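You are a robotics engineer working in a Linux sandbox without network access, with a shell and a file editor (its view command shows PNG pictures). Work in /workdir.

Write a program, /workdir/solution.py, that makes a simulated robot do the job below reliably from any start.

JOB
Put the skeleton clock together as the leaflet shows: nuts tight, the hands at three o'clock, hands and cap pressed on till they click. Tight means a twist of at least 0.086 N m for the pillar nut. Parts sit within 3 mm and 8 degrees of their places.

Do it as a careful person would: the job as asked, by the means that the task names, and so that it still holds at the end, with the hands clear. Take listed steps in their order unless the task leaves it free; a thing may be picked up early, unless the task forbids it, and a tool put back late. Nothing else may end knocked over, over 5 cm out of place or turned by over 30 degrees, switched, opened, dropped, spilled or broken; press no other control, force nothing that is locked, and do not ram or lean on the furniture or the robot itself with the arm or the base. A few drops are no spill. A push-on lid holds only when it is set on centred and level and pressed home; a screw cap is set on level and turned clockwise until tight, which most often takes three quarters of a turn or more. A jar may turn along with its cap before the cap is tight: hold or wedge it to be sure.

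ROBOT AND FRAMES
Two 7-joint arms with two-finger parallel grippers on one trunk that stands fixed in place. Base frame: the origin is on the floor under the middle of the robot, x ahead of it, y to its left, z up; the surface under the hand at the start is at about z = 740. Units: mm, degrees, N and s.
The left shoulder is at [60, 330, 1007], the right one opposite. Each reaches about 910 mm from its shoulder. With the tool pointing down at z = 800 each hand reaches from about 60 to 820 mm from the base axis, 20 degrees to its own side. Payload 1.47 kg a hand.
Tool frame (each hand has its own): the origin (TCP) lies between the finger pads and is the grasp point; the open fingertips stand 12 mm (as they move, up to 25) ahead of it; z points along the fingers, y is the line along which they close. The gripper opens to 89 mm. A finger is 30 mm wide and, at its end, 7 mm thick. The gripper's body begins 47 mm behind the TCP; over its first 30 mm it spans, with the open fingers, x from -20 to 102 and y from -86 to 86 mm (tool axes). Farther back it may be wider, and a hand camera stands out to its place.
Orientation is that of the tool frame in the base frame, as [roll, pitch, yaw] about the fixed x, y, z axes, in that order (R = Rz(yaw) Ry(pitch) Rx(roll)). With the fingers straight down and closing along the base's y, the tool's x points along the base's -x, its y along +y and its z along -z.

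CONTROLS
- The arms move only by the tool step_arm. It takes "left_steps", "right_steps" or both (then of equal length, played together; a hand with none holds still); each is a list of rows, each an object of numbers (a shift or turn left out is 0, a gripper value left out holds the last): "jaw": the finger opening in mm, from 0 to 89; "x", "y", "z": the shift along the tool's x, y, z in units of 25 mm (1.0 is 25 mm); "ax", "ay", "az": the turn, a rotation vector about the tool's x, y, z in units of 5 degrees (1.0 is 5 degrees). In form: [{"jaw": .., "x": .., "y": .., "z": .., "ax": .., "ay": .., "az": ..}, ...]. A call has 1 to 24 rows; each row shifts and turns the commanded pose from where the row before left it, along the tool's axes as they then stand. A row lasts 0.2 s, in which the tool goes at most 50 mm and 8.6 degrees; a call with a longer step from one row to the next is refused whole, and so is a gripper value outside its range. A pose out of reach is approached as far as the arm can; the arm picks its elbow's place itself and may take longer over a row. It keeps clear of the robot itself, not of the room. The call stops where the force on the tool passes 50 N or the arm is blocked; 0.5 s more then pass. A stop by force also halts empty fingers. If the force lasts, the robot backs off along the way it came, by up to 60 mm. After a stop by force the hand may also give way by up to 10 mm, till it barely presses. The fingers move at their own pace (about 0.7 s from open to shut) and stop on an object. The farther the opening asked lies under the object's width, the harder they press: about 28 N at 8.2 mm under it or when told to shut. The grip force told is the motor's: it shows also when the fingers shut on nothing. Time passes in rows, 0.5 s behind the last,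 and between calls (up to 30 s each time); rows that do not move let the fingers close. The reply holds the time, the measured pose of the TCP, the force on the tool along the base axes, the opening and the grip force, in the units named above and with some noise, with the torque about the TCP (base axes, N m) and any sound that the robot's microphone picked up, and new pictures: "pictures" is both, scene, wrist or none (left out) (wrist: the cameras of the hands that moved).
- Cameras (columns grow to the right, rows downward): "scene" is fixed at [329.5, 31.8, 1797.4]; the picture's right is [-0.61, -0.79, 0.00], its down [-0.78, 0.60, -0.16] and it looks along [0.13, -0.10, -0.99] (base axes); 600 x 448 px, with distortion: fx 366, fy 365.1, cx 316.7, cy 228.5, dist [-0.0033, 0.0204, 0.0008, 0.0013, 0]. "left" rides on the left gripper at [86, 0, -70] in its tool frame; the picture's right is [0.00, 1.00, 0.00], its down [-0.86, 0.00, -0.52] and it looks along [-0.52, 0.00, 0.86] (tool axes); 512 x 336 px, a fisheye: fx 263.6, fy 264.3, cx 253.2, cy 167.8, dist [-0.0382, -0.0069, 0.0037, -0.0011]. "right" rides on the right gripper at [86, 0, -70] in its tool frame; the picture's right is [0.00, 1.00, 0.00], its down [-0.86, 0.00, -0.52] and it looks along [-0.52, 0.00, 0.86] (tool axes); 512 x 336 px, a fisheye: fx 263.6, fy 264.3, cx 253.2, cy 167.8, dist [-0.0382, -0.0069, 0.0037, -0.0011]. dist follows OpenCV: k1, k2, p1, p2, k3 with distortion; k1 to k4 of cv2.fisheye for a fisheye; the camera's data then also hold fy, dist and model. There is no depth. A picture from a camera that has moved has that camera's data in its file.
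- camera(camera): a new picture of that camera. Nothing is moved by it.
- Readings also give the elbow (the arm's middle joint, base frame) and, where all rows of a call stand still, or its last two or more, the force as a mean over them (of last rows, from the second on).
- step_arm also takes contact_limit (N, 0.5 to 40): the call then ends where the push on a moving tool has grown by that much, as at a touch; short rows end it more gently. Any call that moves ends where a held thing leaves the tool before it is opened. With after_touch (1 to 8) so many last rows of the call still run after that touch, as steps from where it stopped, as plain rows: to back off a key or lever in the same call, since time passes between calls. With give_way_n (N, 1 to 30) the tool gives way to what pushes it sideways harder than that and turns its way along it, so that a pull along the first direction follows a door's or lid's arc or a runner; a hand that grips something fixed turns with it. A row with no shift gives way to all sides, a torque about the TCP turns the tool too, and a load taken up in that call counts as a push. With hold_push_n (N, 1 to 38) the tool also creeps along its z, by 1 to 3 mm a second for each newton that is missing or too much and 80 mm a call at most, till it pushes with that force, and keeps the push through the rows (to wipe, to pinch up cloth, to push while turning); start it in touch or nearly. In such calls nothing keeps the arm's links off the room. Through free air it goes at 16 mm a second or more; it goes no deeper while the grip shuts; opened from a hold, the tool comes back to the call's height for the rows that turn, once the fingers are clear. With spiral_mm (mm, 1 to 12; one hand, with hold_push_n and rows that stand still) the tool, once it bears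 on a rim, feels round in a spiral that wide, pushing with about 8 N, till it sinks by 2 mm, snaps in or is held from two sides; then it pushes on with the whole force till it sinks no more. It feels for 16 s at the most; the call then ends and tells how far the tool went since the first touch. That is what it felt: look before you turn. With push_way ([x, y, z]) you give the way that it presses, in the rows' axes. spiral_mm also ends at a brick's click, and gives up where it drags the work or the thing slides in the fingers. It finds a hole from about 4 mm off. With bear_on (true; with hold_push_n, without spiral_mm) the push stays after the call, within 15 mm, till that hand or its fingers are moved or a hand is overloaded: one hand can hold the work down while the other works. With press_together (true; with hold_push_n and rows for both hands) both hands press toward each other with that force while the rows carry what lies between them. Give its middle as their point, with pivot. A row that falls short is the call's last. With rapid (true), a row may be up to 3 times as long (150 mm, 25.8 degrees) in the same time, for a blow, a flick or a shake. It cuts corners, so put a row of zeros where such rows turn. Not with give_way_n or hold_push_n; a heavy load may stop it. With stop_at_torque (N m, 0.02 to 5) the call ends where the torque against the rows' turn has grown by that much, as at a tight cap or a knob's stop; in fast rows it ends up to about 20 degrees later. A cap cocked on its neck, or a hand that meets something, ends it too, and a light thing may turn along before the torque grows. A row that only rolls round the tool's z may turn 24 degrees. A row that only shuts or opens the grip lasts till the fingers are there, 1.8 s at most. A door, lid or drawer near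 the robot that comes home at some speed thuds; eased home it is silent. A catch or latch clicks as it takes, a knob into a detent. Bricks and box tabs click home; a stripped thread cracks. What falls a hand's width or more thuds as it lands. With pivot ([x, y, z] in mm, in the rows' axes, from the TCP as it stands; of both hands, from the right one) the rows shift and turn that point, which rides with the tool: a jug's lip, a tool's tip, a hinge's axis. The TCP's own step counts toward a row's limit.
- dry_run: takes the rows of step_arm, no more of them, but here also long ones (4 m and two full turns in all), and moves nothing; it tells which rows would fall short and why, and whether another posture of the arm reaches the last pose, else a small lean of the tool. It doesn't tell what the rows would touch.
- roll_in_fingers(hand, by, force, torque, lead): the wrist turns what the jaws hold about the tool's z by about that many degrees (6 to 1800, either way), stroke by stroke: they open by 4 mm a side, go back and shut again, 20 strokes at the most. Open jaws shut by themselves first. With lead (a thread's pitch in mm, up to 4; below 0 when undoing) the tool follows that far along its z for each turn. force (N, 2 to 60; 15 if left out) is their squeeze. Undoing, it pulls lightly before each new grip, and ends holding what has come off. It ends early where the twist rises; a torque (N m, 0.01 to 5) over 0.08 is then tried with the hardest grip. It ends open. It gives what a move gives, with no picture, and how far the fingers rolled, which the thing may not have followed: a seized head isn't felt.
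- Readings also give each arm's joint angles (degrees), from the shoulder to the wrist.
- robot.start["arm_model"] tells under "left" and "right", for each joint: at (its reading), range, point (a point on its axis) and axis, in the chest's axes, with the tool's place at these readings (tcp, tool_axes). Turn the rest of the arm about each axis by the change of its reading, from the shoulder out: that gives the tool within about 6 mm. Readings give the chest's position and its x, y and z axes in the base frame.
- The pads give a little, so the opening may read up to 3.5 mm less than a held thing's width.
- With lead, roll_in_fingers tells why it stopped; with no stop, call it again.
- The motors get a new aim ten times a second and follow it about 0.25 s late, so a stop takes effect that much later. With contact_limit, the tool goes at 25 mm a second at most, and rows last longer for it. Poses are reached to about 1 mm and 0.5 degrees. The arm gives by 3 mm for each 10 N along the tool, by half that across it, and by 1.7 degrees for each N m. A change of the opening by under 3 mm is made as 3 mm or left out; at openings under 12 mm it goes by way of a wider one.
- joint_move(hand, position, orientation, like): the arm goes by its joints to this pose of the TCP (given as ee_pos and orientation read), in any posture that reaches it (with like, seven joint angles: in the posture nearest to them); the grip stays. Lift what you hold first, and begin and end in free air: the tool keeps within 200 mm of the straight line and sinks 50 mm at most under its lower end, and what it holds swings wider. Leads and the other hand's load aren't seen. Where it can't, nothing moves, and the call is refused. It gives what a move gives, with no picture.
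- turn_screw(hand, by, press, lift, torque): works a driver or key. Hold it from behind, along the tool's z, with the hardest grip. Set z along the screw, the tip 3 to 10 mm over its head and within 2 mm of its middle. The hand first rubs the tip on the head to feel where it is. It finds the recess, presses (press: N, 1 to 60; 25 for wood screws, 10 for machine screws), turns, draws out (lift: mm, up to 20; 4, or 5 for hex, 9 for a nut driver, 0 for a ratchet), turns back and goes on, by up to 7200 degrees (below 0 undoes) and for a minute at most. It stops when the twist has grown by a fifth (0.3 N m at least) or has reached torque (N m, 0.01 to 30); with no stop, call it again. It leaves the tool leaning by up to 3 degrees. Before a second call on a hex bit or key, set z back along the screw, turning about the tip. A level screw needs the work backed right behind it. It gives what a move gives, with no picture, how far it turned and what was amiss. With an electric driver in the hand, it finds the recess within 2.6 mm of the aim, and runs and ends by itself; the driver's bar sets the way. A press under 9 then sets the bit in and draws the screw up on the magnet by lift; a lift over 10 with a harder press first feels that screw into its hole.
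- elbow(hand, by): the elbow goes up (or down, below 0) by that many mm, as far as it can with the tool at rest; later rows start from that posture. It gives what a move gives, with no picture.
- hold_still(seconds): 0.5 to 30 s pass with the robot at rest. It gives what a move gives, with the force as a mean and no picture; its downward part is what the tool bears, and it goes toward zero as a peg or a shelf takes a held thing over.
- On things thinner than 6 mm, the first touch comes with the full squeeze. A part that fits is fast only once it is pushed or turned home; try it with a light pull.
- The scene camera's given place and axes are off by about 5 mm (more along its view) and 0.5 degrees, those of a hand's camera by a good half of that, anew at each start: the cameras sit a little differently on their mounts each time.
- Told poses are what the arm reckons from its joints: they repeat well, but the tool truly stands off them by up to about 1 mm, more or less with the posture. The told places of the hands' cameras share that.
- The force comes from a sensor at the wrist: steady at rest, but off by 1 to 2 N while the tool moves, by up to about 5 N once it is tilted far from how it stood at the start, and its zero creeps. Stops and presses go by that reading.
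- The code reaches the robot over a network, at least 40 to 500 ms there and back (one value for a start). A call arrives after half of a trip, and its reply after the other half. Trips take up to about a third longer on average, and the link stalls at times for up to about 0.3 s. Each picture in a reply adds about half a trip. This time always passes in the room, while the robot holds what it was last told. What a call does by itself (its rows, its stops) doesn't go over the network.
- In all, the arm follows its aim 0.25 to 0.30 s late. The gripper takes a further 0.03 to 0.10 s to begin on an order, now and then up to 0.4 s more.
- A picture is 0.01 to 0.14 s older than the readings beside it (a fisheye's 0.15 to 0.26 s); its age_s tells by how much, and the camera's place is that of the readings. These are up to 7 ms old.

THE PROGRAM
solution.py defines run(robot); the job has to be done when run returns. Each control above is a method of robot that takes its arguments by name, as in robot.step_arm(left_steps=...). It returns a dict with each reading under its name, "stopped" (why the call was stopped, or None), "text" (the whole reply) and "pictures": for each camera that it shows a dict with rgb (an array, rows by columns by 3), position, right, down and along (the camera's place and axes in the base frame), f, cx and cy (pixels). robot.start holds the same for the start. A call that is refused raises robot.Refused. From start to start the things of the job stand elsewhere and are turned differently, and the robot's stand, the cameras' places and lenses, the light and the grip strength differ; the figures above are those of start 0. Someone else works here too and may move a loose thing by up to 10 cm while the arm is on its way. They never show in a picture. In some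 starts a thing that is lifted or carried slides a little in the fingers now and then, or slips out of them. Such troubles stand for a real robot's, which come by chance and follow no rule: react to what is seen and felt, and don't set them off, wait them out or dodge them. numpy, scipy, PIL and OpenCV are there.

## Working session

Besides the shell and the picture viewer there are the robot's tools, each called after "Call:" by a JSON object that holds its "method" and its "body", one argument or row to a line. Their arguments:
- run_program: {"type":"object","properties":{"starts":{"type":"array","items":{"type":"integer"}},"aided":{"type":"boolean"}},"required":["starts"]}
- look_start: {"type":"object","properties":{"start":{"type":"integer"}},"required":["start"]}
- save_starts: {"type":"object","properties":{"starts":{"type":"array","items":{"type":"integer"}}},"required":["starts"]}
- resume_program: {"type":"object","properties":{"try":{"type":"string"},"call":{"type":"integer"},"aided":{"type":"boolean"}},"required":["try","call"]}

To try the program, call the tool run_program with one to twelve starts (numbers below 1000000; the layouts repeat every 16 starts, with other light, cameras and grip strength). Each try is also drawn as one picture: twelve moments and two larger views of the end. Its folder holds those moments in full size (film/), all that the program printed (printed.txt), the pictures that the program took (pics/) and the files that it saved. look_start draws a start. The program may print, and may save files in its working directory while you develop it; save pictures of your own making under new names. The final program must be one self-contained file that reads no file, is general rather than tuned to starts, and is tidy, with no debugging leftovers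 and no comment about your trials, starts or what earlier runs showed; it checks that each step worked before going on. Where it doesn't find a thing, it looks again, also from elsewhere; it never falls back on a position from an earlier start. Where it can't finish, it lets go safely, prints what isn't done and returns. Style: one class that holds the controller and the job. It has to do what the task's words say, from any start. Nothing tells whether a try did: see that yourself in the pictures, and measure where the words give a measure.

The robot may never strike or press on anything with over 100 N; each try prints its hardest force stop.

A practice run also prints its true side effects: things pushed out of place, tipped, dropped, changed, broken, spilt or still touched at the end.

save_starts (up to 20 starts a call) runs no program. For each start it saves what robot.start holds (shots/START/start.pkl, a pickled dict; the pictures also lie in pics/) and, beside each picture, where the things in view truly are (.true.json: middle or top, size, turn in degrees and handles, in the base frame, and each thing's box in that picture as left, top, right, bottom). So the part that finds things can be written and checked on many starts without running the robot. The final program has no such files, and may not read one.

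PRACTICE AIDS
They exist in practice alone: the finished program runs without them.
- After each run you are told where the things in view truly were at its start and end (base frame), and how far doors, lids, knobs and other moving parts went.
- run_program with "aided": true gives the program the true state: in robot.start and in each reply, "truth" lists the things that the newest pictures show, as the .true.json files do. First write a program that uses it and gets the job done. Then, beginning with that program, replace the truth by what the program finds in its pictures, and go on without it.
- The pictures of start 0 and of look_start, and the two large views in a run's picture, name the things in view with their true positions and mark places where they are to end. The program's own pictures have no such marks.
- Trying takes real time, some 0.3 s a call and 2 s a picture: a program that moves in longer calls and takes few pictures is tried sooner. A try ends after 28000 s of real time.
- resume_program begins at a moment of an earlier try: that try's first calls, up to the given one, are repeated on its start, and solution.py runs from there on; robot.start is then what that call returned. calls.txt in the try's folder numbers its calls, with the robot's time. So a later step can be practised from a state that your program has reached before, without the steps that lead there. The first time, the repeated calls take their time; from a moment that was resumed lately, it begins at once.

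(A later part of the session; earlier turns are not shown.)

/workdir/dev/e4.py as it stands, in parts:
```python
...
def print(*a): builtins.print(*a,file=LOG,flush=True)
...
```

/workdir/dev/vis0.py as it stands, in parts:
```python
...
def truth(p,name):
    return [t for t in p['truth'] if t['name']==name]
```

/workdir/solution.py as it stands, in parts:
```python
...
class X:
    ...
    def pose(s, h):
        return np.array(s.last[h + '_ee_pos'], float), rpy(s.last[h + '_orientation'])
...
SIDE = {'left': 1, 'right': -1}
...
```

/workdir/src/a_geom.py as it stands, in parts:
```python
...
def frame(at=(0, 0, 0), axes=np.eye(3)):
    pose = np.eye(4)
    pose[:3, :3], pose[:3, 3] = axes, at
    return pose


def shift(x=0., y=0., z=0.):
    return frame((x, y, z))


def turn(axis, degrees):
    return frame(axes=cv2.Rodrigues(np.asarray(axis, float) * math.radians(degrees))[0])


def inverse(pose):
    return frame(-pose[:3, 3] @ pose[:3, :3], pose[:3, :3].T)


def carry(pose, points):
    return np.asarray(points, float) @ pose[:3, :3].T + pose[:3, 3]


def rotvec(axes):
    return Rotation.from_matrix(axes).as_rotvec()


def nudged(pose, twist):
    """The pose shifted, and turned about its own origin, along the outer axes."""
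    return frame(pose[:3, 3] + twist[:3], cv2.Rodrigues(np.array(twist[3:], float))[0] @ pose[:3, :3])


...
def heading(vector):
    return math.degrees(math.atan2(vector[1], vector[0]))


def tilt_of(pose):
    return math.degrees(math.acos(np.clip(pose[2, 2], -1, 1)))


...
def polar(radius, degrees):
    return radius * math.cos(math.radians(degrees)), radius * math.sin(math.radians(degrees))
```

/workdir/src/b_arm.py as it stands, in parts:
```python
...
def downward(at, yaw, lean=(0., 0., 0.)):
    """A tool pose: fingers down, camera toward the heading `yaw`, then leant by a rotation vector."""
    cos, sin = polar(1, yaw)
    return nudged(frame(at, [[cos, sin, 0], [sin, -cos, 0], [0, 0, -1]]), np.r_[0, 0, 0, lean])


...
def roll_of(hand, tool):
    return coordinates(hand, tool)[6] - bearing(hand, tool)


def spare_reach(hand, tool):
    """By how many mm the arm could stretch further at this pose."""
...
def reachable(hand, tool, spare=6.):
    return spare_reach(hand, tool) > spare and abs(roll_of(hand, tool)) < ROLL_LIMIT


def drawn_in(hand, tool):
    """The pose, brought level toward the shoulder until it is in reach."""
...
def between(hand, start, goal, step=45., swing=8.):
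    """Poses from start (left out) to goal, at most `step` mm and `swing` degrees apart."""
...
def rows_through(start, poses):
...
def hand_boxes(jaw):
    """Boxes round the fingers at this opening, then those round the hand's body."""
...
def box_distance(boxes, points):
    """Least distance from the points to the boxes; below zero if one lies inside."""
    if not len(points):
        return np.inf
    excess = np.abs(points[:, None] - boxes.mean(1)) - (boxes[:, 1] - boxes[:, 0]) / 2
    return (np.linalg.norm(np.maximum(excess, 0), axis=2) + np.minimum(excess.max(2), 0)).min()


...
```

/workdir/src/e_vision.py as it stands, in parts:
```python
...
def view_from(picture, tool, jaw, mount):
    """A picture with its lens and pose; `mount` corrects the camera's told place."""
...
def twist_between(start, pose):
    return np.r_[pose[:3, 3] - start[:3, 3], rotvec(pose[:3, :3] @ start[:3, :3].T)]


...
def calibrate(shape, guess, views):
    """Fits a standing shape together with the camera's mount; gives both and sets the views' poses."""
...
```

View /workdir/v/m.png

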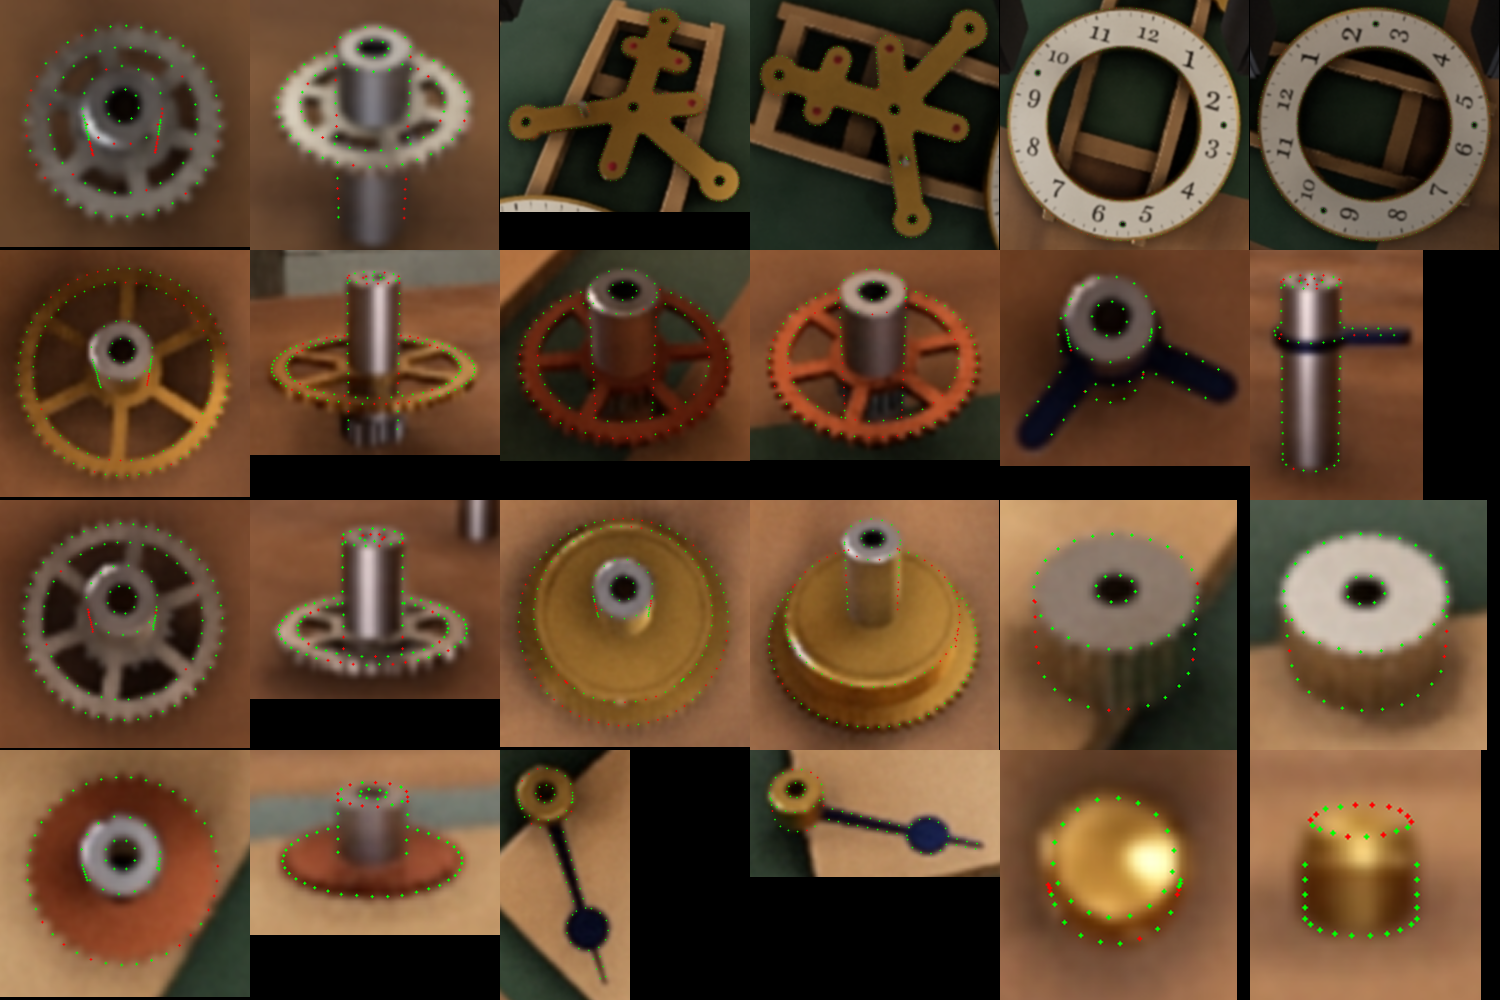

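```bash
cd /workdir && cat > dev/x1.py <<'EOF'
import builtins,pickle
np.set_printoptions(precision=2,suppress=True,linewidth=200)
LOG=open('log.txt','w')
def log(*a): builtins.print(*a,file=LOG,flush=True)
HOME={h:downward((310,330*s,1000),0) for h,s in SIDE.items()}
STEPS=[('spring barrel',(*PINS['barrel'],FLOOR),PIN_TOP),('great wheel',(0,0,FLOOR),CENTRE_TOP),('copper wheel',(*PINS['copper'],FLOOR),PIN_TOP),
 ('escape wheel',(*PINS['escape'],FLOOR),PIN_TOP),('blued anchor',(*PINS['anchor'],FLOOR),PIN_TOP),('front plate',(0,0,60),CENTRE_TOP)]+[('pillar nut',(*p,64),STUD_TOP) for p in PILLARS]+[
 ('small wheel',(*PLATE_PIN,64),77),('hour wheel',(0,0,64),CENTRE_TOP),('enamel dial',(0,0,80),POST_TOP),('hour hand',(0,0,89),CENTRE_TOP),('minute hand',(0,0,98),CENTRE_TOP),('centre cap',(0,0,107),CENTRE_TOP)]
GR={'spring barrel':(12,28),'great wheel':(12,29),'copper wheel':(12,29.5),'escape wheel':(12,30.3),'blued anchor':(12,30.3),'pillar nut':(20,1.7),'small wheel':(12,5),'hour wheel':(12,15),'hour hand':(13.4,2.6),'minute hand':(13.4,2.6),'centre cap':(13,1.5)}
KEYED=('blued anchor','front plate','enamel dial','hour hand','minute hand')
def true_pose(t):
    sh=CLOCK if t['name']=='clock back' else SHAPES[t['name']]
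    R=turn(Z,t['yaw']);p=np.array(t['centre'])-R[:3,:3]@sh.middle
    if not t['tilt']: p[2]=t['foot_top_z'][0]
    return frame(p,R[:3,:3])
def ps(T): return f"{T[:3,3].round(2)} yaw {heading(T[:,0]):.1f} tilt {tilt_of(T):.1f}"
class E:
    def __init__(s,robot):
        s.robot,s.state=robot,robot.start; s.aim={h:s.tool(h) for h in SIDE}; s.mount={h:np.eye(4) for h in SIDE}; s.shots=[]; s.tag='';s.truth={}
    def tool(s,h): return frame(s.state[h+'_ee_pos'],Rotation.from_euler('xyz',s.state[h+'_orientation'],degrees=True).as_matrix())
    def jaw(s,h): return s.state[h+'_grip_width']
    def call(s,h,rows,**kw):
        s.state=s.robot.step_arm(**{h+'_steps':rows},**kw)
        extra=[l for l in s.state['text'].split('\n') if not l.startswith(('left','right','chest','clock:','stopped','picture'))]
        if s.state['stopped'] or extra: log('   ..',(s.state['stopped'] or '')[:90],extra[:3])
        return s.state['stopped']
    def play(s,h,poses,jaw=None,still=0,**kw):
        rows=rows_through(s.aim[h],poses)+[{} for _ in range(still)]
        if jaw is not None: rows[0]['jaw']=float(jaw)
        for i in range(0,len(rows),24):
            k=dict(kw)
            if i+24<len(rows): k.pop('pictures',None)
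            if s.call(h,rows[i:i+24],**k): s.aim[h]=s.tool(h); return s.state['stopped']
        if poses: s.aim[h]=nudged(poses[-1],.2*twist_between(poses[-1],s.tool(h))*(not 'contact_limit' in kw))
    def move(s,h,goal,step=45,**kw): return s.play(h,between(h,s.aim[h],goal,step),**kw)
    def travel(s,h,goal,top=935,**kw):
        a=s.aim[h];up=lambda T:drawn_in(h,shift(z=max(0,top-T[2,3]))@T)
        P=between(h,a,up(a))+between(h,up(a),up(goal))+between(h,up(goal),goal,30)
        return s.play(h,P,**kw)
    def home(s,h):
        T=HOME[h];s.state=s.robot.joint_move(hand=h,position=T[:3,3].tolist(),orientation=Rotation.from_matrix(T[:3,:3]).as_euler('xyz',degrees=True).tolist(),like=HOME_JOINTS);s.aim[h]=T
    def look(s,h):
        if h not in (s.state.get('pictures') or {}): s.play(h,[],still=1,pictures='wrist')
        p=dict(s.state['pictures'][h]);T=s.tool(h);p.update(tcp=T[:3,3],R=T[:3,:3],jaw=s.jaw(h),hand=h,tag=s.tag,truth=s.state.get('truth'),mount=s.mount[h]);s.shots.append(p)
        for t in p['truth'] or []: s.truth[t['name']]=t
        return view_from(p,T,s.jaw(h),s.mount[h])
    def F(s,h): return np.array(s.state.get(h+'_mean force') or s.state[h+'_wrist_force']),np.array(s.state[h+'_moment'])
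    def viewpose(s,h,c,d,roll,slant):
        yaw=heading(c-SHOULDER[h])+roll;T=downward((0,0,0),yaw)@turn(Y,CAMERA_PITCH-slant)
        along=T[:3,:3]@[-math.sin(math.radians(CAMERA_PITCH)),0,math.cos(math.radians(CAMERA_PITCH))]
        return frame(c-along*d-T[:3,:3]@CAMERA_AT,T[:3,:3])
    def calib(s,h):
        V=[];s.tag='clock'
        for roll,sl in((0,0),(70,28),(130,45),(-70,28),(-130,45),(0,30)):
            T=s.viewpose(h,s.clock.pose[:3,3]+57*Z,235,roll,sl)
            if reachable(h,T): s.move(h,T,still=2,pictures='wrist');V.append(s.look(h))
        s.clock.pose,s.mount[h]=calibrate(CLOCK,s.clock.pose,V);log('calib',h,len(V),ps(s.clock.pose),s.mount[h][:3,3],np.degrees(rotvec(s.mount[h][:3,:3])))
    def things(s,skip): return [t for t in [s.clock]+s.parts if t is not skip]
    def clear(s,T,jaw,skip):
        P=np.vstack([carry(inverse(T)@t.pose,t.shape.cloud) for t in s.things(skip)]);P=P[np.linalg.norm(P,axis=1)<170]
        return box_distance(hand_boxes(jaw),P)
    def seat(s,at): return s.clock.pose@shift(*at)
    def grips(s,name):
        if name=='front plate':
            for a in PILLARS[1:]:
                for f in(0,180): yield downward((*np.multiply(a,.55),PAD_END-.5),heading(a)+f),15.3
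        elif name=='enamel dial':
            for a in range(0,360,30):
                for f in(90,-90): yield downward((*polar(69,a),PAD_END+.5),a+f),33
        else:
            for a in range(0,360,15): yield downward((0,0,GR[name][1]+PAD_END),a),GR[name][0]
    def plan(s,part,at):
        best=None
        for h in SIDE:
            pl=[]
            for g,w in s.grips(part.name):
                T=s.seat(at)@g;pl.append((min(s.clear(T,w+7,part),6)-abs(roll_of(h,T))/60+min(spare_reach(h,T),40)/10 if reachable(h,shift(z=65)@T) else -99,T))
            for i,(g,w) in enumerate(s.grips(part.name)):
                T=part.pose@g
                if not reachable(h,shift(z=40)@T): continue
                c,P=pl[i] if part.name in KEYED else max(pl,key=lambda a:a[0])
                c+=min(s.clear(T,w+14,part),6)-abs(roll_of(h,T))/60
                if best is None or c>best[0]: best=(c,h,g,w,P)
        return best
    def use(s,h):
        o='left' if h=='right' else 'right'
        if gap(s.aim[o],HOME[o])[0]>5: s.travel(o,HOME[o]);s.home(o)
    def pick(s,part,at):
        c,h,g,w,P=s.plan(part,at);s.use(h);s.tag='pre '+part.name;log('==',part.name,h,'merit',round(c,1),'t',s.state['clock'])
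        sp=STANDING*[1,1,4,1,1,1]
        s.travel(h,shift(z=45)@part.pose@g,jaw=w+25,still=2,pictures='wrist');v=s.look(h)
        ts=[t for t in s.state['truth'] if t['name']==part.name]
        if ts:
            t=min(ts,key=lambda t:np.linalg.norm(t['centre']-part.pose[:3,3]))
            if np.linalg.norm(true_pose(t)[:2,3]-part.pose[:2,3])>5: log('MOVED',t);part.pose=true_pose(t);return s.pick(part,at)
        r=fit(part.shape,part.pose,[v],STANDING,s.things(part));log(' seen',ps(r.pose),'guess',ps(part.pose),round(r.share,2))
        part.pose=r.pose if part.name in KEYED else frame(r.pose[:3,3],part.pose[:3,:3])
        T=part.pose@g;s.move(h,shift(z=18)@T,jaw=w+14);s.move(h,T,step=3,contact_limit=4)
        s.play(h,[],jaw=0,still=1);held=inverse(s.tool(h))@part.pose;log(' grip',s.jaw(h),s.state[h+'_gripper_force'],'err',twist_between(T,s.tool(h))[:3],*s.F(h))
        s.tag='held '+part.name;s.move(h,shift(z=30)@T,step=10,still=2,pictures='wrist');v=s.look(h);log(' lifted',s.jaw(h),*s.F(h))
        held=s.inhand(h,part,held,v)
        return h,held,P,w
    def inhand(s,h,part,held,v):
        r=fit(part.shape,v.tool@held,[v],np.r_[.7,.7,.3,.01,.03,.02],axes=v.tool[:3,:3]);f=fit(part.shape,r.pose,[v],np.r_[5,5,5,.1,.1,.1]);n=inverse(v.tool)@r.pose
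        d=twist_between(held,n);e=twist_between(held,inverse(v.tool)@f.pose);log(' inhand',d[:3],np.degrees(d[3:]),round(r.share,2),'free',e[:3],np.degrees(e[3:]),round(f.share,2));return n
    def hover(s,h,part,held,P,at,tip):
        lift=tip-at[2];s.tag='hover '+part.name
        s.travel(h,shift(z=lift+8)@P,top=max(935,P[2,3]+lift+8,TABLE+135+held[2,3]),still=2,pictures='wrist');v=s.look(h)
        held=s.inhand(h,part,held,v);part.pose=v.tool@held
        r=fit(CLOCK,s.clock.pose,[v],STANDING,[p for p in s.parts]);log(' clock',ps(r.pose),round(r.share,2),round(r.length),r.doubt[:3])
        old=s.clock.pose;s.clock.pose=r.pose
        for p in s.parts:
            if p.done: p.pose=r.pose@inverse(old)@p.pose
        S=s.seat(at)
        if part.name not in KEYED: S=S@turn(Z,heading((inverse(S)@part.pose)[:,0]))
        return S,S@inverse(held),held
    def down(s,h,T,a,b,step,lim=4):
        st=s.move(h,shift(z=b)@T,step=step,contact_limit=lim);e=twist_between(T,s.tool(h));log('  down to',b,'at',e[:3],np.degrees(e[3:]),*s.F(h),'STOP' if st else '');return e[2]
    def insert(s,h,T,lift):
        s.move(h,shift(z=lift+3)@T);z=s.down(h,T,lift+3,lift-5,1.2)
        for i in range(5):
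            z0=z;z=s.down(h,T,z,-3,2.5 if z>10 else 1.2)
            if z<1 or z0-z<.3: break
        return z
    def leave(s,h,part,S,w):
        s.play(h,[],jaw=w+8,still=1);s.tag='after '+part.name;part.pose=S;part.done=True
        s.move(h,shift(z=40)@s.aim[h],step=10);s.move(h,shift(z=max(0,TABLE+150-s.aim[h][2,3]))@s.aim[h],jaw=70,still=2,pictures='wrist');v=s.look(h)
        r=fit(part.shape,S,[v],np.r_[.5,.5,5,.01,.01,.2],s.things(part));log(' after',ps(inverse(s.clock.pose)@r.pose),round(r.share,2),[(t['centre'],t['yaw'],t['tilt'],t['foot_top_z']) for t in s.state['truth'] if t['name']==part.name])
    def begin(s):
        T=list(s.robot.start['truth']);s.clock=Record(shape=CLOCK,pose=true_pose([t for t in T if t['name']=='clock back'][0]),name='clock')
        s.parts=[Record(name=t['name'],shape=SHAPES[t['name']],pose=true_pose(t),done=False) for t in T if t['name'] in SHAPES];log([p.name for p in s.parts])
        for h in SIDE: s.home(h)
        for h in SIDE: s.use(h);s.calib(h)
    def job(s,steps):
        for name,at,tip in steps:
            c=[p for p in s.parts if p.name==name and not p.done]
            if not c and name in s.truth: c=[Record(name=name,shape=SHAPES[name],pose=true_pose(s.truth[name]),done=False)];s.parts+=c
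            part=c[0];h,held,P,w=s.pick(part,at);S,T,held=s.hover(h,part,held,P,at,tip);z=s.insert(h,T,tip-at[2])
            if name=='pillar nut':
                for i in range(3):
                    s.state=s.robot.roll_in_fingers(hand=h,by=1500,torque=.15,lead=1.);s.aim[h]=s.tool(h);log('  roll',twist_between(T,s.tool(h))[:3],s.jaw(h),s.state['clock'],s.state['text'].split('\n')[-3:])
                    if s.state['stopped']: break
            if name in('hour hand','minute hand','centre cap'):
                for f in(10,20,30):
                    s.play(h,[],still=6,hold_push_n=f);s.aim[h]=s.tool(h);log('  press',f,twist_between(T,s.tool(h))[:3],*s.F(h))
            s.leave(h,part,S,w)
def run(robot):
    e=E(robot)
    try: e.begin();e.job(STEPS)
    finally: pickle.dump(e.shots,open('shots.pkl','wb'))
EOF
cat src/[a-e]_*.py dev/x1.py > solution.py; python - <<'EOF'
import json,glob,numpy as np
for s in (2,3,11,14):
    T={}
    for f in glob.glob(f'/workdir/shots/{s}/pics/*.true.json'):
        for t in json.load(open(f))['things']: T[(t['name'],tuple(t['centre']))]=t
    print(s,len(T),[(k[0][:8],int(np.hypot(k[1][0]-60,k[1][1]-330)),int(np.hypot(k[1][0]-60,k[1][1]+330))) for k in T])
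EOF
```

```text
2 16 [('clock ba', 581, 687), ('spring b', 966, 821), ('great wh', 817, 529), ('copper w', 826, 620), ('escape w', 424, 548), ('blued an', 521, 386), ('front pl', 602, 875), ('small wh', 642, 610), ('hour whe', 440, 442), ('enamel d', 441, 771), ('pillar n', 668, 544), ('pillar n', 707, 575), ('pillar n', 712, 416), ('hour han', 570, 528), ('minute h', 699, 781), ('centre c', 761, 530)]
3 16 [('clock ba', 625, 673), ('spring b', 474, 500), ('great wh', 642, 372), ('copper w', 986, 740), ('escape w', 756, 633), ('blued an', 889, 582), ('front pl', 693, 923), ('small wh', 763, 542), ('hour whe', 833, 744), ('enamel d', 531, 811), ('pillar n', 790, 687), ('pillar n', 711, 558), ('pillar n', 834, 625), ('hour han', 648, 547), ('minute h', 802, 798), ('centre c', 692, 449)]
11 16 [('clock ba', 577, 682), ('spring b', 837, 605), ('great wh', 490, 453), ('copper w', 770, 703), ('escape w', 871, 750), ('blued an', 763, 769), ('front pl', 667, 922), ('small wh', 930, 762), ('hour whe', 734, 629), ('enamel d', 505, 816), ('pillar n', 618, 562), ('pillar n', 653, 537), ('pillar n', 679, 415), ('hour han', 574, 519), ('minute h', 724, 798), ('centre c', 548, 394)]
14 16 [('clock ba', 602, 663), ('spring b', 867, 576), ('great wh', 928, 764), ('copper w', 783, 753), ('escape w', 419, 522), ('blued an', 815, 506), ('front pl', 651, 886), ('small wh', 738, 569), ('hour whe', 827, 648), ('enamel d', 490, 775), ('pillar n', 650, 539), ('pillar n', 688, 518), ('pillar n', 730, 377), ('hour han', 550, 438), ('minute h', 736, 814), ('centre c', 511, 372)]
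```

```bash
cd /workdir && python - <<'EOF'
s=open('dev/x1.py').read()
s=s.replace("part=c[0];h,held","c=[p for p in c if (s.plan(p,at) or [-99])[0]>-50]\n            if not c: log('SKIP',name);continue\n            part=c[0];h,held")
s=s.replace("        for h in SIDE: s.use(h);s.calib(h)\n","        for t in s.robot.camera(camera='scene')['truth']:\n            if t['name'] in SHAPES and not any(p.name==t['name'] and np.linalg.norm(p.pose[:3,3]-true_pose(t)[:3,3])<15 for p in s.parts): s.parts.append(Record(name=t['name'],shape=SHAPES[t['name']],pose=true_pose(t),done=False))\n        for h in SIDE: s.use(h);s.calib(h)\n")
open('dev/x1.py','w').write(s)
EOF
cat src/[a-e]_*.py dev/x1.py > solution.py
```

```text
(no output)
```

Call:
{"method": "run_program", "body": {
  "starts": [2],
  "aided": true
}}

```text
start 2: the program ran to its end; ended at 765 s after 225 calls; force stops 0; side effects: none; picture: runs/008_start2/film.png
truly, at the start (base frame, mm): clock back middle [595.0, 101.0, 797.0], turned -92.0 degrees; spring barrel middle [871.0, -196.0, 760.0], turned -75.0 degrees; great wheel middle [588.0, -294.0, 759.0], turned 141.0 degrees; copper wheel middle [672.0, -225.0, 759.0], turned -174.0 degrees; escape wheel middle [411.0, 91.0, 759.0], turned -1.0 degrees; blued anchor middle [365.0, -93.0, 759.0], turned -105.0 degrees; front plate middle [662.0, 306.0, 760.0], turned -89.0 degrees; small wheel middle [592.0, -30.0, 755.0], turned 84.0 degrees; hour wheel middle [353.0, 1.0, 752.0], turned -121.0 degrees; enamel dial middle [501.0, 303.0, 756.0], turned -89.0 degrees; pillar nut middle [560.0, -114.0, 753.0], turned -169.0 degrees; pillar nut middle [599.0, -128.0, 753.0], turned -97.0 degrees; pillar nut middle [469.0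, -254.0, 746.0], turned -19.0 degrees; hour hand middle [499.0, -35.0, 752.0], turned -131.0 degrees; minute hand middle [718.0, 92.0, 744.0], turned -2.0 degrees; centre cap middle [580.0, -226.0, 747.0], turned -47.0 degrees
truly, at the end (base frame, mm): clock back middle [595.0, 102.0, 797.0], turned -91.0 degrees; spring barrel middle [871.0, -196.0, 760.0], turned -75.0 degrees; great wheel middle [595.0, 101.0, 778.0], turned 169.0 degrees; copper wheel middle [607.0, 70.0, 778.0], turned -62.0 degrees; escape wheel middle [414.0, 94.0, 753.0], turned -9.0 degrees; blued anchor middle [635.0, 110.0, 778.0], turned -88.0 degrees; front plate middle [613.0, 101.0, 808.0], turned -92.0 degrees; small wheel middle [618.0, 148.0, 766.0], turned -32.0 degrees; hour wheel middle [595.0, 102.0, 816.0], turned 161.0 degrees; enamel dial middle [608.0, 104.0, 843.0], turned -89.0 degrees; pillar nut middle [661.0, 100.0, 809.0], turned -129.0 degrees; pillar nut middle [431.0, -155.0, 746.0], turned 69.0 degrees; pillar nut middle [568.0, 158.0, 809.0], turned 167.0 degrees; minute hand middle [629.0, 101.0, 843.0], turned -91.0 degrees; centre cap middle [595.0, 102.0, 854.0], turned -17.0 degrees; peg block middle [504.0, -28.0, 797.0], turned -31.0 degrees
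```

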